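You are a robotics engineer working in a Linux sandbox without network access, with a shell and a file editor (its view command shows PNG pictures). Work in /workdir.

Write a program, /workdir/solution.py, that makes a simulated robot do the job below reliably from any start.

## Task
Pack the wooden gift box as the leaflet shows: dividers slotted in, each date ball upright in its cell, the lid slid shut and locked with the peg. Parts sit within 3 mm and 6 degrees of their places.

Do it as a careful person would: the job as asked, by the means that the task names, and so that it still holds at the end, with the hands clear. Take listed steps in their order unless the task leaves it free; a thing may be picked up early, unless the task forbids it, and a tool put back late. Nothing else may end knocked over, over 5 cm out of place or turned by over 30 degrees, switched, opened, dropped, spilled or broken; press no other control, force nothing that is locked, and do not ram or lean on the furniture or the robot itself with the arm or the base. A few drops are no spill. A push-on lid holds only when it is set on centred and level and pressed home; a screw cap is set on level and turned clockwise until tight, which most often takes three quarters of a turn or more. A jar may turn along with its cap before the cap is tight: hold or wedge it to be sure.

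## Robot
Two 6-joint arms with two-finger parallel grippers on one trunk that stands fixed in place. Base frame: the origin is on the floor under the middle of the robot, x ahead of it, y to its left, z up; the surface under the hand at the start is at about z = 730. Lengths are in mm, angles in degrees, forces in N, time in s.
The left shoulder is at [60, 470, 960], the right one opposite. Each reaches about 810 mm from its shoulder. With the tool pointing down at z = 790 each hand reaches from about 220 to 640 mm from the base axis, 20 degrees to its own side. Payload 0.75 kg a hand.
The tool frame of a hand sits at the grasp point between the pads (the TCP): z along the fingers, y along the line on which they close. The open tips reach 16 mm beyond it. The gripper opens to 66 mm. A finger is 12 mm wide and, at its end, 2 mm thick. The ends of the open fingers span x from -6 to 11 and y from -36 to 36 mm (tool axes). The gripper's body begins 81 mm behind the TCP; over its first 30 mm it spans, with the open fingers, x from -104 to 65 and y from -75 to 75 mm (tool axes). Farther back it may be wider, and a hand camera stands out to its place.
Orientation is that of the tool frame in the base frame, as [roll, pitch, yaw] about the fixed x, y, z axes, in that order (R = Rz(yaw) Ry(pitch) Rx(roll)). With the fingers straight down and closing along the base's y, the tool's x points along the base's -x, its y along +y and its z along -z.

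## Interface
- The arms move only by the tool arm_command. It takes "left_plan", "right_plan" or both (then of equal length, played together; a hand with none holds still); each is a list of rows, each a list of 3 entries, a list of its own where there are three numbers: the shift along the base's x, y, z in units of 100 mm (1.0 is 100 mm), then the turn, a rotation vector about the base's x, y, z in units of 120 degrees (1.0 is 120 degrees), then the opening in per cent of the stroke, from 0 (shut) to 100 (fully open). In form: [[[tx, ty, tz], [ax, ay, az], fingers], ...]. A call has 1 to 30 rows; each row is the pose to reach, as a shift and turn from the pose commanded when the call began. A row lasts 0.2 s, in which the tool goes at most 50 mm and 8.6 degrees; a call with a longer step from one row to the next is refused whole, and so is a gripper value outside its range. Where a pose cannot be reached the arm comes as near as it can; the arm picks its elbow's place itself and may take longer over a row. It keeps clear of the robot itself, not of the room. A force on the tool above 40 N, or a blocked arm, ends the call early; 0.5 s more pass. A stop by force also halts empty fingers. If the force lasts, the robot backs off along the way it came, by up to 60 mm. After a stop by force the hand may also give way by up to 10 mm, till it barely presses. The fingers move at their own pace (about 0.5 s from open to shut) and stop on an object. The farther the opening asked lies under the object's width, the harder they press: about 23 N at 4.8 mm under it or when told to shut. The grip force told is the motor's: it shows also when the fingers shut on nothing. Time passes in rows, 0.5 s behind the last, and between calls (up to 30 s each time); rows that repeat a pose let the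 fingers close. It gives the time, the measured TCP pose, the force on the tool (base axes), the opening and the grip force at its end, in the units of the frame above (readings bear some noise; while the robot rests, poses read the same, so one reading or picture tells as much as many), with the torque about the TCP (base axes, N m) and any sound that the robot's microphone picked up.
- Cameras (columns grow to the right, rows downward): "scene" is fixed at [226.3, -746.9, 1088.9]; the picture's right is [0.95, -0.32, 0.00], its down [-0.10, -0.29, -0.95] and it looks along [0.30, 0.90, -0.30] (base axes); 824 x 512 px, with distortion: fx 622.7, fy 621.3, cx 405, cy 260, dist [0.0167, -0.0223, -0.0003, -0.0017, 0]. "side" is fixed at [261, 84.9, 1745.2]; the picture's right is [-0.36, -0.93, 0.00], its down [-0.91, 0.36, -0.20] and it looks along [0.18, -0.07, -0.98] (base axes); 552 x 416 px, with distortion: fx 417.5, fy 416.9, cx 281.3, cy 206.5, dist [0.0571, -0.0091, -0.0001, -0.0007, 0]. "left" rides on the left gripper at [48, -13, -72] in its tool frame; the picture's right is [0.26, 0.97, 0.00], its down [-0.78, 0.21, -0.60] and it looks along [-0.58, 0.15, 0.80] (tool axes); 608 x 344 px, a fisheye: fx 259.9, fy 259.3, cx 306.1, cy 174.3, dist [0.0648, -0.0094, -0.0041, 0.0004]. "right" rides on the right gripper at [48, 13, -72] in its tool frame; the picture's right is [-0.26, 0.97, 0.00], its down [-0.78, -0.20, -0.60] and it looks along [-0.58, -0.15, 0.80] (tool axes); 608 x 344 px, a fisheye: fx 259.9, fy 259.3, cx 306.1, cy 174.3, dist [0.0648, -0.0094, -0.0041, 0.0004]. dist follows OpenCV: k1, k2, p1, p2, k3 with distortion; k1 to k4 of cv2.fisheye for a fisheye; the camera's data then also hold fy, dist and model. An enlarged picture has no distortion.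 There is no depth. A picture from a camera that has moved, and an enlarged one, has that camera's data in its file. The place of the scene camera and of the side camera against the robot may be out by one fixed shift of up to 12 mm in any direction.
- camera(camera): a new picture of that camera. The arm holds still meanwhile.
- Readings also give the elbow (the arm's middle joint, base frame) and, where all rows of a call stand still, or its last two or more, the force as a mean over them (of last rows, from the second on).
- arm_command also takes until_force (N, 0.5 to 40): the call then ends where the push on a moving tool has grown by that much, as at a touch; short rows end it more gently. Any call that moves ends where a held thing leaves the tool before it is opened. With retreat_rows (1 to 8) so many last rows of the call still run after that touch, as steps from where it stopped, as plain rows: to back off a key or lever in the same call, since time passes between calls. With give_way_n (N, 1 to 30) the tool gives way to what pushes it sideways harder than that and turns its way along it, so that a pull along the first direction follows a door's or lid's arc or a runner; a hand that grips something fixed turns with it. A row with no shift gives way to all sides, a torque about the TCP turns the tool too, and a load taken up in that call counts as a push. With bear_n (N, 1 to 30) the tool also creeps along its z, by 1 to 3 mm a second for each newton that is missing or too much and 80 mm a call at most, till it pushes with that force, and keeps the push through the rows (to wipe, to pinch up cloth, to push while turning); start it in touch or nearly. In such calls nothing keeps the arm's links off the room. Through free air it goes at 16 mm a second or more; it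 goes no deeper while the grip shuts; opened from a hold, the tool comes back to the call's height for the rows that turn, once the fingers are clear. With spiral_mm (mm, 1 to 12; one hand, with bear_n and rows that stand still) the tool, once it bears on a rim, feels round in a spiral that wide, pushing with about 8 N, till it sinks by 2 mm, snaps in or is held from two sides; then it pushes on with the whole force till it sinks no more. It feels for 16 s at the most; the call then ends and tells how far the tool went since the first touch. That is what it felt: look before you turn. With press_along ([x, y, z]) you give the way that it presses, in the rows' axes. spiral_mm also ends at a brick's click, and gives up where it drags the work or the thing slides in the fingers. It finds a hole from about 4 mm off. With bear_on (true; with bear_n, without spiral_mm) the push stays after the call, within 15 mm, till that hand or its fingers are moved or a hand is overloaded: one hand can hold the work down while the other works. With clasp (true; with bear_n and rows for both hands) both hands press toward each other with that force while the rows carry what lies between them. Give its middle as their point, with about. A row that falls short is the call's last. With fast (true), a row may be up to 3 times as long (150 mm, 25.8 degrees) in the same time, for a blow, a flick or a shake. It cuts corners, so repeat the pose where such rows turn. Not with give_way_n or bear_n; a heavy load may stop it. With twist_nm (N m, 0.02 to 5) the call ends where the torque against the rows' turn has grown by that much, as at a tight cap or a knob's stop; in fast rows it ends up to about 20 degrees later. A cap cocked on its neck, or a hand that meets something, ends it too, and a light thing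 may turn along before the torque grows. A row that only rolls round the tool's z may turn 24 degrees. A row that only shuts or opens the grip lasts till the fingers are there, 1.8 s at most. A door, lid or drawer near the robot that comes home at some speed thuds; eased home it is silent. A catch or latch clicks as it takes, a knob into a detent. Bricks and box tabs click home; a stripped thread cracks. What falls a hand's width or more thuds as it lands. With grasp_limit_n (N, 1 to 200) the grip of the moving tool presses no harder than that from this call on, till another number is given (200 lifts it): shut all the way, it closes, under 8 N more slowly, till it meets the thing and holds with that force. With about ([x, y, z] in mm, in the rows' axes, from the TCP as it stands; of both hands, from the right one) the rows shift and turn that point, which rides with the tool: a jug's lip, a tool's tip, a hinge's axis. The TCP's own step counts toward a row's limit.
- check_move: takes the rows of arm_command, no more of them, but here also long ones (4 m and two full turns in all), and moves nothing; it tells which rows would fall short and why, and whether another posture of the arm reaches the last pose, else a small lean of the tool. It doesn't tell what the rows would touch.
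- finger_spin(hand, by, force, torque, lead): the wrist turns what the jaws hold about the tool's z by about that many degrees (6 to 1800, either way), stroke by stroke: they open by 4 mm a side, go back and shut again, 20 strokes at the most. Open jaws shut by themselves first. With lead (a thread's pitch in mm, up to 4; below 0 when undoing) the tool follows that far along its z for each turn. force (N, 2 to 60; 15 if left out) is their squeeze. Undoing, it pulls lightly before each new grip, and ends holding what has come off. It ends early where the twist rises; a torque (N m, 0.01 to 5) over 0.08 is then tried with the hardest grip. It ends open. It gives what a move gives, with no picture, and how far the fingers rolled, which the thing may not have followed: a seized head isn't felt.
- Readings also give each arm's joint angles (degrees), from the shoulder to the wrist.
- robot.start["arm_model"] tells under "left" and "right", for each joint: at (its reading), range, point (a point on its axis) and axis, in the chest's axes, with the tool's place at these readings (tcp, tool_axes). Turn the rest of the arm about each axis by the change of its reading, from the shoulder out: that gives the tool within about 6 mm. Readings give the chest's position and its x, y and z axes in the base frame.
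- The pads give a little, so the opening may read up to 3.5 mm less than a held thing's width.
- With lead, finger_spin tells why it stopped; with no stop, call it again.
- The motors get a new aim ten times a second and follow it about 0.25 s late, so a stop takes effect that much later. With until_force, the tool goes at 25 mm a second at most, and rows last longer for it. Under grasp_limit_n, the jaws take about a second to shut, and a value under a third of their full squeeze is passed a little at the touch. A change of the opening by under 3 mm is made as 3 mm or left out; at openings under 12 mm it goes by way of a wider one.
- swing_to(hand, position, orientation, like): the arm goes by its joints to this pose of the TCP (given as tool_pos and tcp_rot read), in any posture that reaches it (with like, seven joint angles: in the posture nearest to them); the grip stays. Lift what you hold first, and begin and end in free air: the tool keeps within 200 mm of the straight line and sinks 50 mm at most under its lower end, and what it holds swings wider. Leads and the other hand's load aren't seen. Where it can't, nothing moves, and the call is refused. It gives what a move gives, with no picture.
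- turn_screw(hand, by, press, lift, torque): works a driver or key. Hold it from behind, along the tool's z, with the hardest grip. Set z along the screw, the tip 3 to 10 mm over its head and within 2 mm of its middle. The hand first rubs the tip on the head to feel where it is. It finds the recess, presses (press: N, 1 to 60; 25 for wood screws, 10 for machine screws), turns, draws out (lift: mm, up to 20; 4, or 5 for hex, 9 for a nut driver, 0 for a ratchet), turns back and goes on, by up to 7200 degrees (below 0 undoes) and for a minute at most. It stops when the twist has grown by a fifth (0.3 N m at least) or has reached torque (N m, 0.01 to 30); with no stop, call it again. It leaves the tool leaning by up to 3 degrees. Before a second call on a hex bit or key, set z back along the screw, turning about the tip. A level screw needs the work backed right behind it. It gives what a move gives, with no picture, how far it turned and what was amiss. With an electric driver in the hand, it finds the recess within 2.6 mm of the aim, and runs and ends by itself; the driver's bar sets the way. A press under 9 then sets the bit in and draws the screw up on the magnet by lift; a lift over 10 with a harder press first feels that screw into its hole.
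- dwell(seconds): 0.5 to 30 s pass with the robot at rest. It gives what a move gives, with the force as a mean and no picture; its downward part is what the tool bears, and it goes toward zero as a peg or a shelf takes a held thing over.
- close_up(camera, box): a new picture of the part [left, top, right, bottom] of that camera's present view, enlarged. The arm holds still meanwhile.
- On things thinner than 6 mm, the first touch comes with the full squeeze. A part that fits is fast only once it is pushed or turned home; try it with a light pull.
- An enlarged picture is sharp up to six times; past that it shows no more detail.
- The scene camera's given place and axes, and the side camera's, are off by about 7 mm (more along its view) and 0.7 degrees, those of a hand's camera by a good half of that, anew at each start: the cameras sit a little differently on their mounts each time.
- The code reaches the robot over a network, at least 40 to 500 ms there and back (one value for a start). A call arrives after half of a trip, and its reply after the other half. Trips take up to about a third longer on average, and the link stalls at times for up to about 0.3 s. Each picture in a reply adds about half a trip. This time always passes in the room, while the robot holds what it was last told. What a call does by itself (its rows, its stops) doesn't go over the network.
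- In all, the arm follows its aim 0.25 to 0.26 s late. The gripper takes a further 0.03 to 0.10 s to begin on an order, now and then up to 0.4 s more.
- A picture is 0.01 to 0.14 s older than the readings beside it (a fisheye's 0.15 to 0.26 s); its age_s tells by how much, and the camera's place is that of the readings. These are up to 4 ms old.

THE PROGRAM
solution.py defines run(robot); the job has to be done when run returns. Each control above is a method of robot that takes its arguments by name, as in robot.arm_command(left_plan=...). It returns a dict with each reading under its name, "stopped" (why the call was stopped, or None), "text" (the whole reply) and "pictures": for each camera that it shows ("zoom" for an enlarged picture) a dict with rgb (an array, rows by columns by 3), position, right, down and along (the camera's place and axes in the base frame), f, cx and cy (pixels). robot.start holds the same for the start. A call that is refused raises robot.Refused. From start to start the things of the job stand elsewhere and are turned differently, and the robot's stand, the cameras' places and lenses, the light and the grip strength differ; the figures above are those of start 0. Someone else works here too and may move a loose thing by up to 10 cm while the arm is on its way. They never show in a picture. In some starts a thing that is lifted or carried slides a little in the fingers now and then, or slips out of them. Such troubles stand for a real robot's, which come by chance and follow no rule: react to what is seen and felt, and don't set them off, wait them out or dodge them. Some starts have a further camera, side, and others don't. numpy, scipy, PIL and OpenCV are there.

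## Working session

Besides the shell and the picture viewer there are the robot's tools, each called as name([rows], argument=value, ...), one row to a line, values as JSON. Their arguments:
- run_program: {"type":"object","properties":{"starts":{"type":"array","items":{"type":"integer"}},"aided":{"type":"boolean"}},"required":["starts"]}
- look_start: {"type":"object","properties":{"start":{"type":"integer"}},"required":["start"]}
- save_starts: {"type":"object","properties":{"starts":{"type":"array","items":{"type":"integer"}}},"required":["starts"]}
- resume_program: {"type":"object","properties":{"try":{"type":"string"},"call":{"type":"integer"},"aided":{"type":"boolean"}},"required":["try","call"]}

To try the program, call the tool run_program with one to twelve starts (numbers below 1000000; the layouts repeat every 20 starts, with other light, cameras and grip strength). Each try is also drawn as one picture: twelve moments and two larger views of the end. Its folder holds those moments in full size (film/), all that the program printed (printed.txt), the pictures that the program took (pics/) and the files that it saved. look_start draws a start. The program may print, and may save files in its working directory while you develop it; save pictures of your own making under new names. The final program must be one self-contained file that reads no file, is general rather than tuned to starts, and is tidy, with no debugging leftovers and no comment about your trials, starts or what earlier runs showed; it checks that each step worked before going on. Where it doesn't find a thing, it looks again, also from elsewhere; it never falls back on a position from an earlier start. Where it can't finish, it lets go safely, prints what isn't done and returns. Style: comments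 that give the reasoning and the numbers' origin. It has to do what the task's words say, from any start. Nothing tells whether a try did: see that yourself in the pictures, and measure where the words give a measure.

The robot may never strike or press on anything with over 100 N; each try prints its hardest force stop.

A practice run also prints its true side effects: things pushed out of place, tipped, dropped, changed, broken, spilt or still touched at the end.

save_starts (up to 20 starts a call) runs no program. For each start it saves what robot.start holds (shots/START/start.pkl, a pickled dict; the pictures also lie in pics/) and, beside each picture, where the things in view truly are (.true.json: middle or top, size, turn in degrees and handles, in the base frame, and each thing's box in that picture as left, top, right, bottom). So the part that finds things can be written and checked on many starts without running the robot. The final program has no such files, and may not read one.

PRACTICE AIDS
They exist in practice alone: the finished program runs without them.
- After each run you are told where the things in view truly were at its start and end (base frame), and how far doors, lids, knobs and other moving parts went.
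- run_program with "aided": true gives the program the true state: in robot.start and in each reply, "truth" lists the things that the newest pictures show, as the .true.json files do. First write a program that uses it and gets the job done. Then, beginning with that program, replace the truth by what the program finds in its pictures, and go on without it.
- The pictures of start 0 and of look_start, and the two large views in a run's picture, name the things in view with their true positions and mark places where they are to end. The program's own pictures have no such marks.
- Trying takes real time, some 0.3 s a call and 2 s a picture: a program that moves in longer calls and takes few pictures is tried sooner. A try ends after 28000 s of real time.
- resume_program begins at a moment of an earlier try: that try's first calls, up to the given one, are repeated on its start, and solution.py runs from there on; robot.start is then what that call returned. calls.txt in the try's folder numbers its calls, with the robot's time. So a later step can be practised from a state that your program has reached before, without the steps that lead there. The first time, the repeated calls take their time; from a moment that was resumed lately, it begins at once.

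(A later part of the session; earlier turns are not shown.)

View /workdir/pics/scenes0.png

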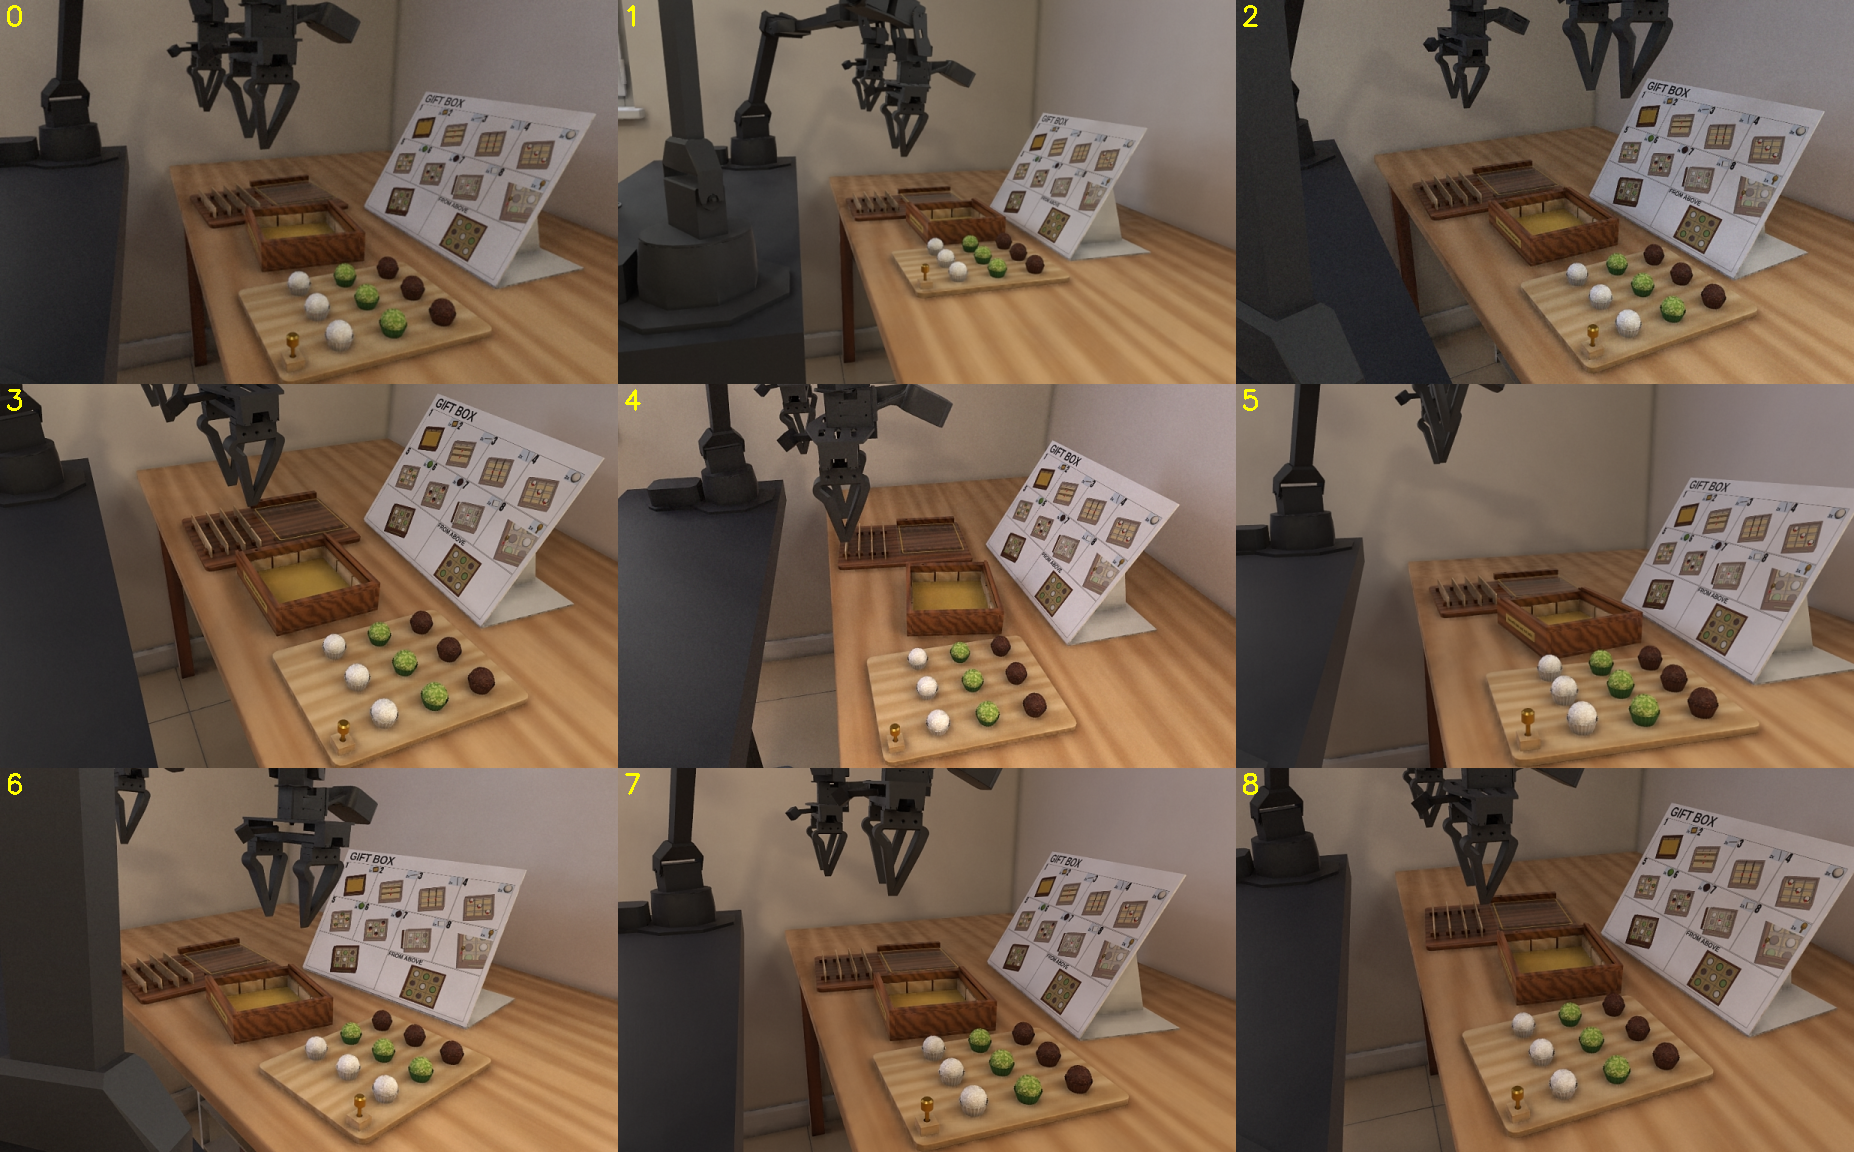

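View /workdir/pics/scenes9.png

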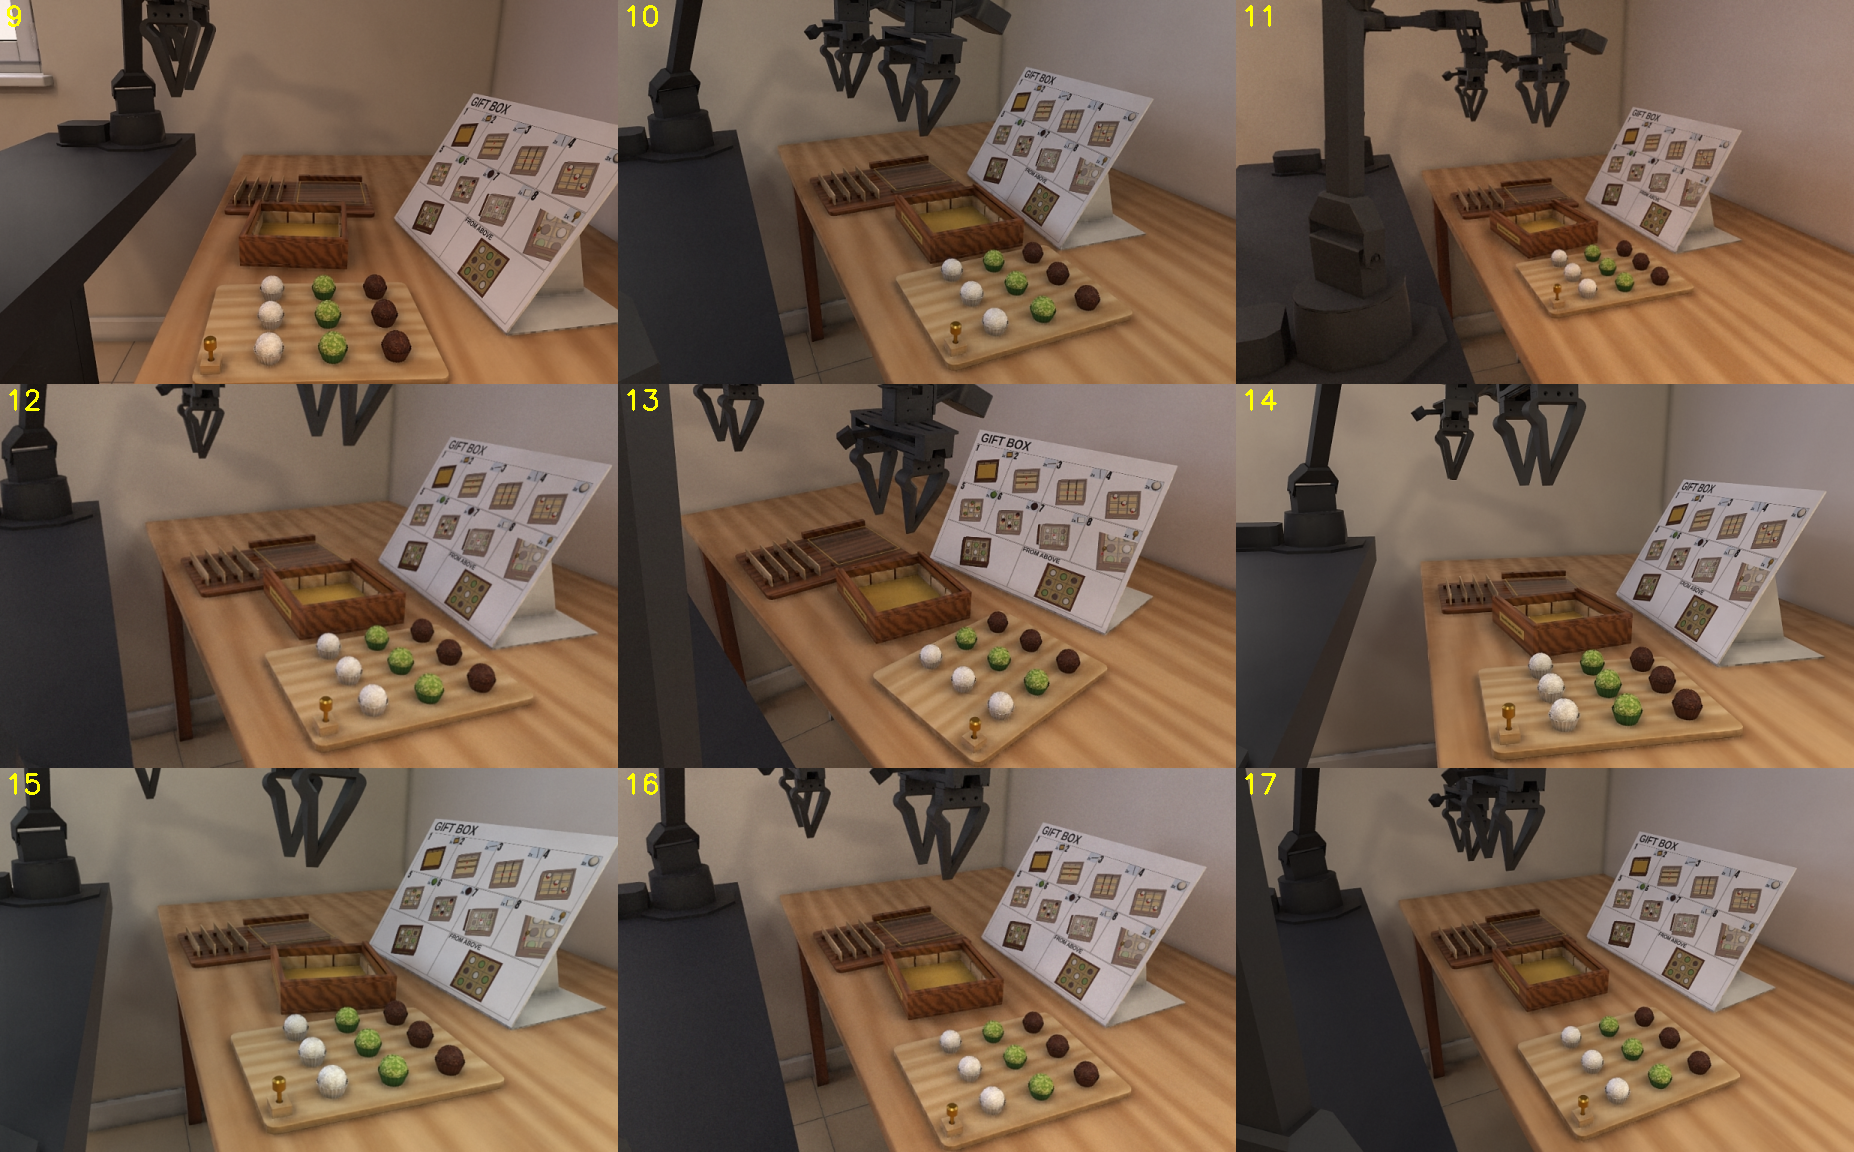

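```bash
mkdir -p /workdir/dev; cd /workdir; cat > dev/explib.py <<'EOF'
import numpy as np, cv2, pickle, time
from scipy.spatial.transform import Rotation as Rot
DOWN=np.diag([-1.,1.,-1.])
def Rz(a): return Rot.from_euler('z',a,degrees=True).as_matrix()
def Ry(a): return Rot.from_euler('y',a,degrees=True).as_matrix()
def Rx(a): return Rot.from_euler('x',a,degrees=True).as_matrix()
class Arm:
    def __init__(s,robot,side):
        s.r=robot; s.side=side; s.last=robot.start
        s.p,s.R=s.meas(); s.g=100.
    def meas(s,rep=None):
        rep=rep or s.last
        return np.array(rep[s.side+'_tool_pos'],float),Rot.from_euler('xyz',rep[s.side+'_tcp_rot'],degrees=True).as_matrix()
    def go(s,p=None,R=None,g=None,step=35,astep=7.5,hold=0,**kw):
        p=s.p if p is None else np.array(p,float); R=s.R if R is None else R; g=s.g if g is None else g
        while True:
            d=p-s.p; w=Rot.from_matrix(R@s.R.T).as_rotvec(degrees=True)
            n=int(max(1,np.ceil(np.linalg.norm(d)/step),np.ceil(np.linalg.norm(w)/astep)))
            m=min(n,30-hold)
            rows=[[list(d*k/n/100),list(w*k/n/120),g] for k in range(1,m+1)]
            rows+=[rows[-1]]*hold
            rep=s.r.arm_command(**{s.side+'_plan':rows},**kw); s.last=rep
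            s.p=s.p+d*m/n; s.R=Rot.from_rotvec(w*m/n,degrees=True).as_matrix()@s.R; s.g=g
            if m==n or rep['stopped']: break
        mp,mR=s.meas()
        print(s.side,'t',rep['clock'],'cmd',s.p.round(1),'err',(mp-s.p).round(1),'rot',Rot.from_matrix(mR@s.R.T).as_rotvec(degrees=True).round(1),'F',rep[s.side+'_contact_force'],'open',rep[s.side+'_opening'],rep[s.side+'_grasp_force'],'q',rep[s.side+'_joint angles'],rep['stopped'],list(rep['pictures']))
        return rep
EOF
cat dev/explib.py > solution.py; cat >> solution.py <<'EOF'
def run(robot):
    L=Arm(robot,'left'); Rr=Arm(robot,'right')
    for box in ([480,110,800,390],[230,220,490,370],[350,400,500,510]):
        r=robot.close_up(camera='scene',box=box); print(r['text']); print({k:(v if k!='rgb' else v.shape) for k,v in r['pictures']['zoom'].items()})
    r=L.go([380,300,900],DOWN); print(r['text'])
    Rr.go([450,-220,900],DOWN)
    r=robot.close_up(camera='side',box=[110,0,340,150])
    r=robot.close_up(camera='side',box=[200,130,340,250])
    r=robot.camera(camera='left'); print(r['text'])
    r=robot.close_up(camera='left',box=[150,20,450,200]); print({k:(v if k!='rgb' else v.shape) for k,v in r['pictures']['zoom'].items()})
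    L.go([540,300,880],DOWN)
    r=robot.camera(camera='left')
    r=robot.close_up(camera='left',box=[100,0,500,260])
    L.go([480,50,880],DOWN)
    r=robot.camera(camera='left')
    r=robot.close_up(camera='left',box=[100,0,500,260])
    L.go([500,50,950],Ry(-25)@DOWN)
    r=robot.camera(camera='left')
    r=robot.close_up(camera='left',box=[150,100,500,340])
EOF
```

```text
(no output)
```

run_program(starts=[0], aided=true)

```text
start 0: the program ran to its end; ended at 17 s after 18 calls; force stops 0; side effects: none; picture: runs/002_start0/film.png
truly, at the start (base frame, mm): wooden gift box middle [487.0, 42.0, 757.0], turned -94.0 degrees; long divider middle [408.0, 293.0, 752.0], turned -85.0 degrees; short divider middle [344.0, 287.0, 752.0], turned -85.0 degrees; long divider middle [440.0, 296.0, 752.0], turned -85.0 degrees; short divider middle [376.0, 290.0, 752.0], turned -85.0 degrees; coconut date ball middle [420.0, -154.0, 756.0], turned -88.0 degrees; coconut date ball middle [423.0, -224.0, 756.0], turned -88.0 degrees; coconut date ball middle [425.0, -294.0, 756.0], turned -88.0 degrees; pistachio date ball middle [495.0, -151.0, 756.0], turned -88.0 degrees; pistachio date ball middle [498.0, -221.0, 756.0], turned -88.0 degrees; pistachio date ball middle [500.0, -291.0, 756.0], turned -88.0 degrees; cocoa date ball middle [570.0, -148.0, 756.0], turned -88.0 degrees; cocoa date ball middle [573.0, -218.0, 756.0], turned -88.0 degrees; cocoa date ball middle [575.0, -288.0, 756.0], turned -88.0 degrees; sliding window lid middle [558.0, 308.0, 757.0], turned -85.0 degrees; brass peg middle [361.0, -311.0, 760.0], turned -88.0 degrees
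truly, at the end (base frame, mm): wooden gift box middle [487.0, 42.0, 757.0], turned -94.0 degrees; long divider middle [408.0, 293.0, 752.0], turned -85.0 degrees; short divider middle [344.0, 287.0, 752.0], turned -85.0 degrees; long divider middle [440.0, 296.0, 752.0], turned -85.0 degrees; short divider middle [376.0, 290.0, 752.0], turned -85.0 degrees; coconut date ball middle [420.0, -154.0, 756.0], turned -88.0 degrees; coconut date ball middle [423.0, -224.0, 756.0], turned -88.0 degrees; coconut date ball middle [425.0, -294.0, 756.0], turned -88.0 degrees; pistachio date ball middle [495.0, -151.0, 756.0], turned -88.0 degrees; pistachio date ball middle [498.0, -221.0, 756.0], turned -88.0 degrees; pistachio date ball middle [500.0, -291.0, 756.0], turned -88.0 degrees; cocoa date ball middle [570.0, -148.0, 756.0], turned -88.0 degrees; cocoa date ball middle [573.0, -218.0, 756.0], turned -88.0 degrees; cocoa date ball middle [575.0, -288.0, 756.0], turned -88.0 degrees; sliding window lid middle [558.0, 308.0, 757.0], turned -85.0 degrees; brass peg middle [361.0, -311.0, 760.0], turned -88.0 degrees
, 'f': 1134.6, 'cx': 56.9, 'cy': 273.5, 'age_s': 0.125, 'rgb': (511, 824, 3)}
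3.17 times; it has an f, cx and cy of its own
{'position': array([ 226.3, -746.9, 1088.9]), 'right': array([ 0.9482, -0.3176,  0.    ]), 'down': array([-0.0959, -0.2863, -0.9533]), 'along': array([ 0.3028,  0.904 , -0.302 ]), 'f': 1976.8, 'cx': 554.1, 'cy': 144.0, 'age_s': 0.122, 'rgb': (511, 824, 3)}
4.65 times; it has an f, cx and cy of its own
{'position': array([ 226.3, -746.9, 1088.9]), 'right': array([ 0.9482, -0.3176,  0.    ]), 'down': array([-0.0959, -0.2863, -0.9533]), 'along': array([ 0.3028,  0.904 , -0.302 ]), 'f': 2893.8, 'cx': 318.6, 'cy': -651.7, 'age_s': 0.108, 'rgb': (511, 824, 3)}
left t 3.9 cmd [380. 300. 900.] err [-2.1  0.4 -0.3] rot [ 0.2  0.6 -0. ] F [11.6, -4.9, -1.8] open 65.9 0.1 q [27.9, 8.3, 0.0, 111.4, 0.2, 60.9, 27.7] None []
clock: 3.9
left_tool_pos: [377.9, 300.4, 899.7]
left_tcp_rot: [179.8, -0.6, 180.0]
left_contact_force: [11.6, -4.9, -1.8]
left_ft_torque: [0.17, 0.12, -0.08]
left_opening: 65.9
left_grasp_force: 0.1
left_joint angles: [27.9, 8.3, 0.0, 111.4, 0.2, 60.9, 27.7]
left_elbow: [150.0, 422.0, 1248.1]
right_tool_pos: [349.8, -227.4, 998.9]
right_tcp_rot: [-179.6, -0.6, -179.8]
right_contact_force: [1.3, 1.7, 0.7]
right_ft_torque: [-0.21, 0.06, -0.02]
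right_opening: 65.9
right_grasp_force: 0.0
right_joint angles: [39.9, 5.0, 0.0, 95.5, 0.1, 80.2, 39.6]
right_elbow: [125.9, -414.9, 1254.0]
left joints allow a turn about the tool's z of: [200.0, -140.0]
chest position: [0.1, 0.2, 959.8]
chest axes: [[1.0, 0.0, 0.0], [0.0, 1.0, 0.0], [0.0, 0.0, 1.0]]
right t 5.8 cmd [ 450. -220.  900.] err [-4.9 -2.3 -0.2] rot [-0.4  0.6 -0.1] F [-10.1, -5.7, 0.7] open 65.9 0.0 q [32.7, 24.9, 0.0, 86.1, 0.1, 69.7, 32.8] None []
taken
{'position': array([329.8, 287.2, 972.5]), 'right': array([-0.2538,  0.9672,  0.0048]), 'down': array([0.7829, 0.2026, 0.5883]), 'along': array([ 0.568 ,  0.1531, -0.8087]), 'f': 423.9, 'cx': 319.2, 'cy': 438.6, 'age_s': 0.17, 'rgb': (608, 608, 3)}
left t 9.9 cmd [540. 300. 880.] err [-4.4  0.4 -0.1] rot [-0.3  0.3  0. ] F [-13.4, 5.0, -1.0] open 65.9 0.0 q [19.5, 34.8, 0.0, 73.2, 0.4, 72.2, 19.4] None []
left t 13.4 cmd [480.  50. 880.] err [-4.  -0.8 -1.8] rot [ 0.   0.3 -0.4] F [-11.2, 11.3, -0.4] open 65.9 0.1 q [45.3, 63.3, 0.0, 19.8, 0.2, 97.2, 44.8] None []
left t 16.2 cmd [500.  50. 950.] err [ -1.2  -0.3 -16.4] rot [ 0.7  1.2 -0.6] F [17.3, -19.7, 1.7] open 65.9 0.1 q [49.7, 44.8, 0.0, 48.0, -19.1, 72.6, 52.3] None []
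```

```bash
cd /workdir/runs/002_start0; ls -la . pics film; cat calls.txt; head -c 1500 printed.txt
```

```text
.:
total 1164
drwxr-xr-x 4 agent agent    4096 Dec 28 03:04 .
drwxr-xr-x 3 agent agent    4096 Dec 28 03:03 ..
-rw-r--r-- 1 agent agent     330 Jan  1  1970 calls.txt
drwxr-xr-x 2 agent agent    4096 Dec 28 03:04 film
-rw-r--r-- 1 agent agent 1159761 Jan  1  1970 film.png
drwxr-xr-x 2 agent agent    4096 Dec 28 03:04 pics
-rw-r--r-- 1 agent agent    2724 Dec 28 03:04 printed.txt
-rw-r--r-- 1 agent agent    2702 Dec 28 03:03 solution.py

film:
total 2948
drwxr-xr-x 2 agent agent   4096 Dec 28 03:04 .
drwxr-xr-x 4 agent agent   4096 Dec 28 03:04 ..
-rw-r--r-- 1 agent agent 251358 Jan  1  1970 00_0s.png
-rw-r--r-- 1 agent agent 251358 Jan  1  1970 01_0s.png
-rw-r--r-- 1 agent agent 245294 Jan  1  1970 02_6s.png
-rw-r--r-- 1 agent agent 245294 Jan  1  1970 03_6s.png
-rw-r--r-- 1 agent agent 245294 Jan  1  1970 04_6s.png
-rw-r--r-- 1 agent agent 246602 Jan  1  1970 05_11s.png
-rw-r--r-- 1 agent agent 246602 Jan  1  1970 06_11s.png
-rw-r--r-- 1 agent agent 246078 Jan  1  1970 07_16s.png
-rw-r--r-- 1 agent agent 246078 Jan  1  1970 08_16s.png
-rw-r--r-- 1 agent agent 246078 Jan  1  1970 09_16s.png
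-rw-r--r-- 1 agent agent 256182 Jan  1  1970 10_17s.png
-rw-r--r-- 1 agent agent 256182 Jan  1  1970 11_17s.png

pics:
total 6744
drwxr-xr-x 2 agent agent   4096 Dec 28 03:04 .
drwxr-xr-x 4 agent agent   4096 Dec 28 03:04 ..
-rw-r--r-- 1 agent agent    272 Jan  1  1970 000_left.json
-rw-r--r-- 1 agent agent 273708 Jan  1  1970 000_left.png
-rw-r--r-- 1 agent agent    270 Jan  1  1970 000_right.json
-rw-r--r-- 1 agent agent 270528 Jan  1  1970 000_right.png
-rw-r--r-- 1 agent agent    275 Jan  1  1970 000_scene.json
-rw-r--r-- 1 agent agent 609440 Jan  1  1970 000_scene.png
-rw-r--r-- 1 agent agent    276 Jan  1  1970 000_side.json
-rw-r--r-- 1 agent agent 301051 Jan  1  1970 000_side.png
-rw-r--r-- 1 agent agent    195 Jan  1  1970 001_zoom.json
-rw-r--r-- 1 agent agent 639217 Jan  1  1970 001_zoom.png
-rw-r--r-- 1 agent agent    196 Jan  1  1970 002_zoom.json
-rw-r--r-- 1 agent agent 589957 Jan  1  1970 002_zoom.png
-rw-r--r-- 1 agent agent    197 Jan  1  1970 003_zoom.json
-rw-r--r-- 1 agent agent 592049 Jan  1  1970 003_zoom.png
-rw-r--r-- 1 agent agent    197 Jan  1  1970 007_zoom.json
-rw-r--r-- 1 agent agent 350560 Jan  1  1970 007_zoom.png
-rw-r--r-- 1 agent agent    197 Jan  1  1970 008_zoom.json
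-rw-r--r-- 1 agent agent 279073 Jan  1  1970 008_zoom.png
-rw-r--r-- 1 agent agent    271 Jan  1  1970 009_left.json
-rw-r--r-- 1 agent agent 266718 Jan  1  1970 009_left.png
-rw-r--r-- 1 agent agent    193 Jan  1  1970 010_zoom.json
-rw-r--r-- 1 agent agent 425839 Jan  1  1970 010_zoom.png
-rw-r--r-- 1 agent agent    272 Jan  1  1970 012_left.json
-rw-r--r-- 1 agent agent 257872 Jan  1  1970 012_left.png
-rw-r--r-- 1 agent agent    196 Jan  1  1970 013_zoom.json
-rw-r--r-- 1 agent agent 437627 Jan  1  1970 013_zoom.png
-rw-r--r-- 1 agent agent    272 Jan  1  1970 016_left.json
-rw-r--r-- 1 agent agent 287408 Jan  1  1970 016_left.png
-rw-r--r-- 1 agent agent    193 Jan  1  1970 017_zoom.json
-rw-r--r-- 1 agent agent 463837 Jan  1  1970 017_zoom.png
-rw-r--r-- 1 agent agent    269 Jan  1  1970 020_left.json
-rw-r--r-- 1 agent agent 290750 Jan  1  1970 020_left.png
-rw-r--r-- 1 agent agent    193 Jan  1  1970 021_zoom.json
-rw-r--r-- 1 agent agent 454782 Jan  1  1970 021_zoom.png
1 0.2 s close_up
2 0.9 s close_up
3 1.5 s close_up
4 3.9 s arm_command
5 5.8 s arm_command
6 6.2 s close_up
7 6.8 s close_up
8 7.3 s camera
9 7.9 s close_up
10 9.9 s arm_command
11 10.3 s camera
12 10.8 s close_up
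13 13.4 s arm_command
14 13.8 s camera
15 14.3 s close_up
16 16.2 s arm_command
17 16.6 s camera
18 17.1 s close_up
1.82 times; it has an f, cx and cy of its own
{'position': array([ 226.3, -746.9, 1088.9]), 'right': array([ 0.9482, -0.3176,  0.    ]), 'down': array([-0.0959, -0.2863, -0.9533]), 'along': array([ 0.3028,  0.904 , -0.302 ]), 'f': 1134.6, 'cx': 56.9, 'cy': 273.5, 'age_s': 0.125, 'rgb': (511, 824, 3)}
3.17 times; it has an f, cx and cy of its own
{'position': array([ 226.3, -746.9, 1088.9]), 'right': array([ 0.9482, -0.3176,  0.    ]), 'down': array([-0.0959, -0.2863, -0.9533]), 'along': array([ 0.3028,  0.904 , -0.302 ]), 'f': 1976.8, 'cx': 554.1, 'cy': 144.0, 'age_s': 0.122, 'rgb': (511, 824, 3)}
4.65 times; it has an f, cx and cy of its own
{'position': array([ 226.3, -746.9, 1088.9]), 'right': array([ 0.9482, -0.3176,  0.    ]), 'down': array([-0.0959, -0.2863, -0.9533]), 'along': array([ 0.3028,  0.904 , -0.302 ]), 'f': 2893.8, 'cx': 318.6, 'cy': -651.7, 'age_s': 0.108, 'rgb': (511, 824, 3)}
left t 3.9 cmd [380. 300. 900.] err [-2.1  0.4 -0.3] rot [ 0.2  0.6 -0. ] F [11.6, -4.9, -1.8] open 65.9 0.1 q [27.9, 8.3, 0.0, 111.4, 0.2, 60.9, 27.7] None []
clock: 3.9
left_tool_pos: [377.9, 300.4, 899.7]
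left_tcp_rot: [179.8, -0.6, 180.0]
left_contact_force: [11.6, -4.9, -1.8]
left_ft_torque: [0.17, 0.12, -0.08]
left_opening: 65.9
left_grasp_force: 0.1
left_joint angles: [27.9, 8.3, 0.0, 111.4, 0.2, 60.9, 27.7]
left_elbow: [150.0, 422.0, 1248.1]
right_tool_pos: [349.8, -227.4, 998.9]
right_tcp_rot: [-179.6, -0.6, -179.8]
right_contact_force: [1.3, 1.7, 0.7]
right_ft_torque: [-0.21
```

View /workdir/runs/002_start0/pics/007_zoom.png

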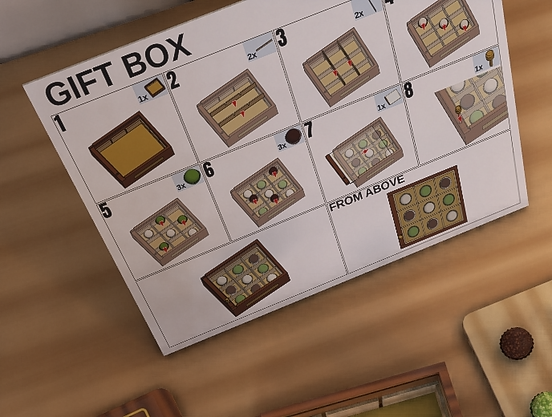

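View /workdir/runs/002_start0/pics/001_zoom.png

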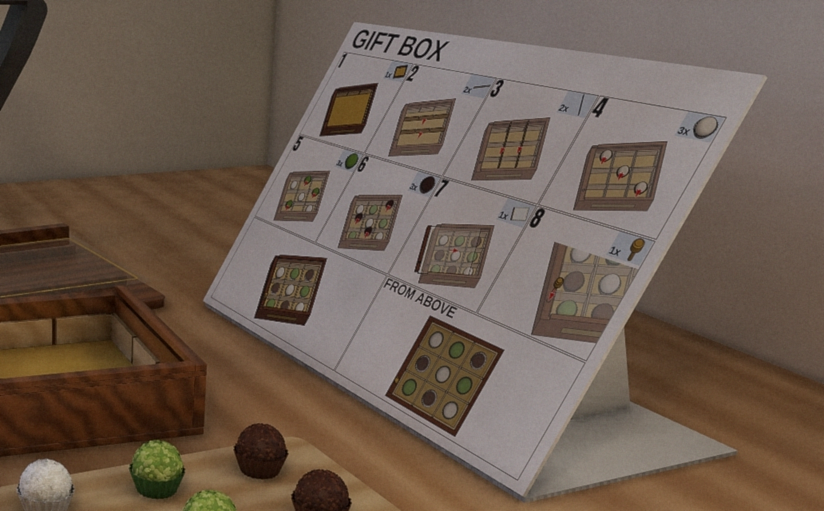

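View /workdir/runs/002_start0/pics/002_zoom.png

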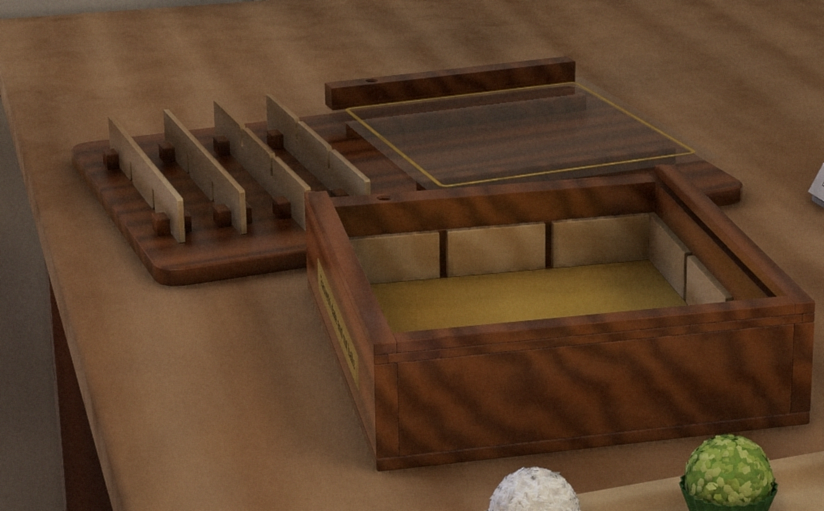

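View /workdir/runs/002_start0/pics/010_zoom.png

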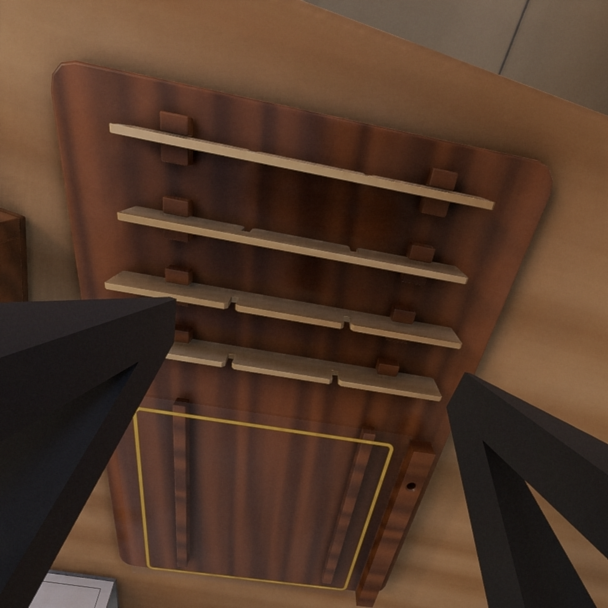

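View /workdir/runs/002_start0/pics/017_zoom.png

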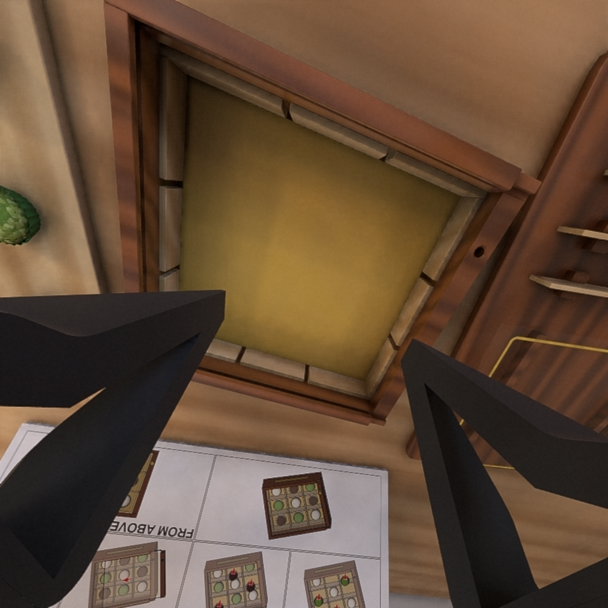

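View /workdir/runs/002_start0/pics/021_zoom.png

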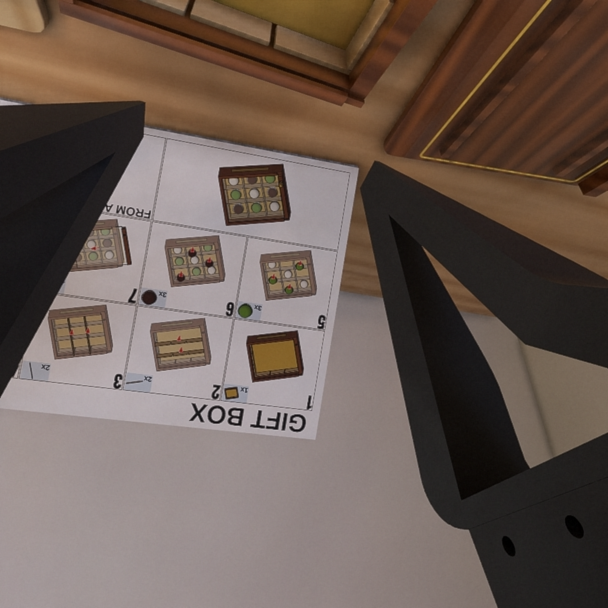

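View /workdir/runs/002_start0/film.png

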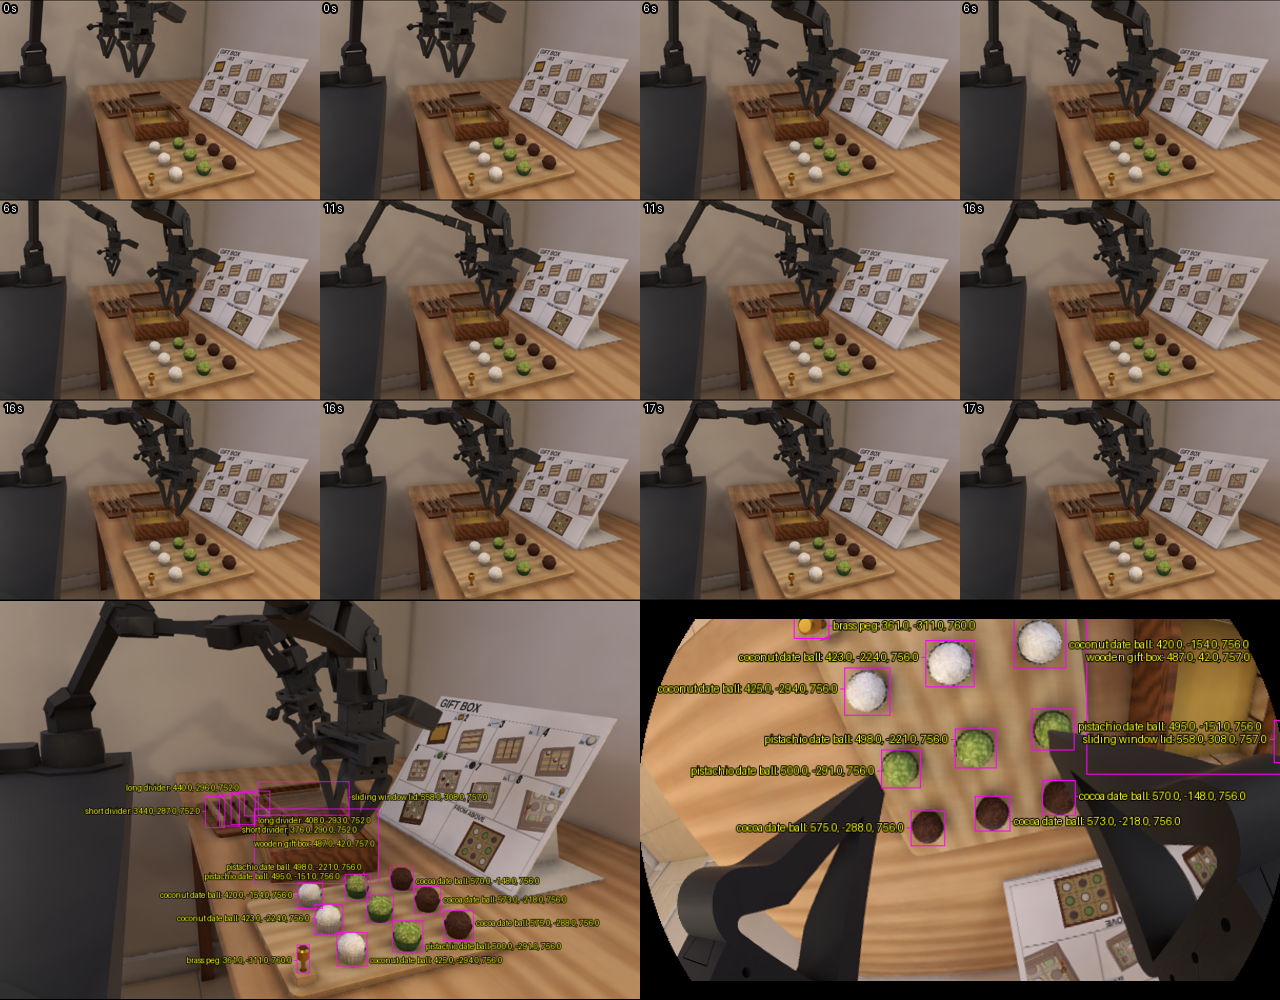

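```bash
cd /workdir; cat > dev/kin.py <<'EOF'
import numpy as np
from scipy.spatial.transform import Rotation as Rot
def rot(axis,deg): return Rot.from_rotvec(np.asarray(axis,float)*deg,degrees=True).as_matrix()
class Kin:
    def __init__(s,start,side):
        m=start['arm_model'][side]; idx=[0,1,3,4,5,6]
        s.at=np.array(m['at'])[idx]; s.rng=np.array(m['range'])[idx]
        c=np.array([0,0,960.])
        s.pt=np.array(m['point'])[idx]+c; ax=np.array(m['axis'])[idx]; s.ax=ax/np.linalg.norm(ax,axis=1)[:,None]
        s.p0=np.array(m['tcp'])+c; s.R0=Rot.from_matrix(np.array(m['tool_axes']).T).as_matrix()
    def fk(s,q,jac=False):
        R=np.eye(3); t=np.zeros(3); A=[]; P=[]
        for i in range(6):
            A.append(R@s.ax[i]); P.append(R@s.pt[i]+t)
            Ri=rot(s.ax[i],q[i]-s.at[i]); t=t+R@(s.pt[i]-Ri@s.pt[i]); R=R@Ri
        p=R@s.p0+t; Rt=R@s.R0
        if not jac: return p,Rt
        J=np.array([np.r_[np.cross(a,p-o)*np.pi/180,a] for a,o in zip(A,P)]).T
        return p,Rt,J
    def ik(s,p,R,q):
        q=np.array(q,float)
        for _ in range(50):
            pp,RR,J=s.fk(q,True)
            e=np.r_[p-pp,Rot.from_matrix(R@RR.T).as_rotvec(degrees=True)]
            dq=np.linalg.solve(J.T@J+1e-4*np.eye(6),J.T@e); dq*=min(1,10/np.abs(dq).max()) if np.abs(dq).max()>0 else 1
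            q+=dq
            if np.abs(dq).max()<1e-4: break
        return q
EOF
cat dev/explib.py > solution.py; cat >> solution.py <<'EOF'
def run(robot):
    L=Arm(robot,'left'); Rr=Arm(robot,'right')
    log=[]
    def go(A,p,R,**kw):
        r=A.go(p,R,**kw); log.append((A.side,A.p.copy(),A.R.copy(),{k:v for k,v in r.items() if k not in('pictures','text')}))
    print(robot.start['truth'][:2])
    p0=np.array([410,90,860.]); R0=Rz(90)@DOWN
    go(L,p0+[0,0,60],R0); go(L,p0,R0)
    for i in range(2):
        r=robot.dwell(seconds=2); print(r['left_tool_pos'],r['left_contact_force'])
    for ax in range(3):
        e=np.eye(3)[ax]
        for d in [1,2,3,4,5,6,8,10,8,6,5,4,3,2,1,0,-1,-2,-3,-4,-6,-8,-10,-8,-6,-4,-2,0]:
            go(L,p0+e*d,R0)
    for f in (Rx,Ry,Rz):
        for d in [.5,1,1.5,2,3,2,1.5,1,.5,0,-.5,-1,-2,-3,-2,-1,0]:
            go(L,p0,f(d)@R0)
    pickle.dump((log,{k:v for k,v in robot.start.items() if k!='pictures'}),open('log.pkl','wb'))
EOF
```

```text
(no output)
```

run_program(starts=[0], aided=true)

```text
start 0: the program ran to its end; ended at 154 s after 139 calls; force stops 0; side effects: none; picture: runs/003_start0/film.png
truly, at the start (base frame, mm): wooden gift box middle [487.0, 42.0, 757.0], turned -94.0 degrees; long divider middle [408.0, 293.0, 752.0], turned -85.0 degrees; short divider middle [344.0, 287.0, 752.0], turned -85.0 degrees; long divider middle [440.0, 296.0, 752.0], turned -85.0 degrees; short divider middle [376.0, 290.0, 752.0], turned -85.0 degrees; coconut date ball middle [420.0, -154.0, 756.0], turned -88.0 degrees; coconut date ball middle [423.0, -224.0, 756.0], turned -88.0 degrees; coconut date ball middle [425.0, -294.0, 756.0], turned -88.0 degrees; pistachio date ball middle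 [495.0, -151.0, 756.0], turned -88.0 degrees; pistachio date ball middle [498.0, -221.0, 756.0], turned -88.0 degrees; pistachio date ball middle [500.0, -291.0, 756.0], turned -88.0 degrees; cocoa date ball middle [570.0, -148.0, 756.0], turned -88.0 degrees; cocoa date ball middle [573.0, -218.0, 756.0], turned -88.0 degrees; cocoa date ball middle [575.0, -288.0, 756.0], turned -88.0 degrees; sliding window lid middle [558.0, 308.0, 757.0], turned -85.0 degrees; brass peg middle [361.0, -311.0, 760.0], turned -88.0 degrees
truly, at the end (base frame, mm): wooden gift box middle [487.0, 42.0, 757.0], turned -94.0 degrees; long divider middle [408.0, 293.0, 752.0], turned -85.0 degrees; short divider middle [344.0, 287.0, 752.0], turned -85.0 degrees; long divider middle [440.0, 296.0, 752.0], turned -85.0 degrees; short divider middle [376.0, 290.0, 752.0], turned -85.0 degrees; coconut date ball middle [420.0, -154.0, 756.0], turned -88.0 degrees; coconut date ball middle [423.0, -224.0, 756.0], turned -88.0 degrees; coconut date ball middle [425.0, -294.0, 756.0], turned -88.0 degrees; pistachio date ball middle [495.0, -151.0, 756.0], turned -88.0 degrees; pistachio date ball middle [498.0, -221.0, 756.0], turned -88.0 degrees; pistachio date ball middle [500.0, -291.0, 756.0], turned -88.0 degrees; cocoa date ball middle [570.0, -148.0, 756.0], turned -88.0 degrees; cocoa date ball middle [573.0, -218.0, 756.0], turned -88.0 degrees; cocoa date ball middle [575.0, -288.0, 756.0], turned -88.0 degrees; sliding window lid middle [558.0, 308.0, 757.0], turned -85.0 degrees; brass peg middle [361.0, -311.0, 760.0], turned -88.0 degrees
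 open 65.9 0.1 q [48.0, 38.7, 0.0, 70.2, -1.3, 72.3, 139.3] None []
left t 139.2 cmd [410.  90. 860.] err [-2.6  1.3  0.4] rot [ 1.7 -0.2 -0.2] F [-6.7, 7.6, -0.6] open 65.9 0.0 q [48.0, 38.7, 0.0, 70.2, -1.3, 72.3, 139.6] None []
left t 140.3 cmd [410.  90. 860.] err [-2.6  1.2  0.5] rot [ 1.7 -0.1 -0.3] F [-7.5, 8.1, 0.3] open 65.9 0.1 q [48.0, 38.7, 0.0, 70.1, -1.3, 72.3, 140.0] None []
left t 141.4 cmd [410.  90. 860.] err [-2.5  1.2  0.5] rot [ 1.7 -0.2 -0.5] F [-5.3, 4.6, 0.3] open 65.9 0.0 q [48.0, 38.7, 0.0, 70.1, -1.3, 72.3, 140.8] None []
left t 142.4 cmd [410.  90. 860.] err [-2.4  1.2  0.5] rot [ 1.7 -0.2  0.2] F [-4.0, 3.5, 1.2] open 65.9 0.0 q [47.9, 38.7, 0.0, 70.1, -1.3, 72.3, 140.6] None []
left t 143.6 cmd [410.  90. 860.] err [-2.4  1.2  0.4] rot [ 1.7 -0.2  0.1] F [-2.8, 3.4, 0.2] open 65.9 0.0 q [47.9, 38.7, 0.0, 70.1, -1.3, 72.3, 139.9] None []
left t 144.6 cmd [410.  90. 860.] err [-2.3  1.1  0.4] rot [ 1.7 -0.2 -0. ] F [-3.4, 2.9, 0.2] open 65.9 0.0 q [47.9, 38.7, 0.0, 70.1, -1.3, 72.3, 139.3] None []
left t 145.7 cmd [410.  90. 860.] err [-2.3  1.1  0.3] rot [ 1.7 -0.2  0.1] F [-3.4, 3.3, 0.6] open 65.9 0.0 q [47.9, 38.7, 0.0, 70.1, -1.3, 72.3, 138.9] None []
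left t 146.8 cmd [410.  90. 860.] err [-2.2  1.1  0.3] rot [ 1.7 -0.2  0.2] F [-5.0, 6.3, 0.6] open 65.9 0.0 q [47.9, 38.8, 0.0, 70.1, -1.3, 72.3, 138.6] None []
left t 147.8 cmd [410.  90. 860.] err [-2.2  1.1  0.3] rot [ 1.7 -0.2  0.3] F [-0.8, 1.6, 1.9] open 65.9 0.0 q [47.9, 38.8, 0.0, 70.0, -1.3, 72.3, 138.2] None []
left t 148.9 cmd [410.  90. 860.] err [-2.2  1.1  0.2] rot [ 1.7 -0.2  0.3] F [1.6, -2.8, 1.9] open 65.9 0.1 q [47.9, 38.8, 0.0, 70.0, -1.4, 72.3, 137.6] None []
left t 150.0 cmd [410.  90. 860.] err [-2.3  1.2  0. ] rot [ 1.8 -0.2  0.2] F [-0.2, 1.4, 1.4] open 65.9 0.0 q [47.9, 38.8, 0.0, 70.1, -1.4, 72.3, 136.5] None []
left t 151.2 cmd [410.  90. 860.] err [-2.3  0.5 -0.1] rot [ 1.5 -0.2 -0. ] F [-0.3, -0.1, 2.4] open 65.9 0.0 q [47.9, 38.8, 0.0, 70.1, -1.1, 72.1, 135.3] None []
left t 152.2 cmd [410.  90. 860.] err [-2.3  0.5 -0.2] rot [ 1.5 -0.2 -0.2] F [-4.3, 5.3, 0.9] open 65.9 0.1 q [47.9, 38.8, 0.0, 70.1, -1.1, 72.1, 136.0] None []
left t 153.3 cmd [410.  90. 860.] err [-2.3  0.5 -0.2] rot [ 1.5 -0.1 -0.4] F [-3.9, 6.3, 0.5] open 65.9 0.0 q [47.9, 38.8, 0.0, 70.1, -1.1, 72.1, 136.8] None []
left t 154.3 cmd [410.  90. 860.] err [-2.2  0.5 -0.2] rot [ 1.5 -0.1 -0.4] F [-4.0, 4.8, 0.1] open 65.9 0.2 q [47.9, 38.8, 0.0, 70.1, -1.2, 72.1, 137.9] None []
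```

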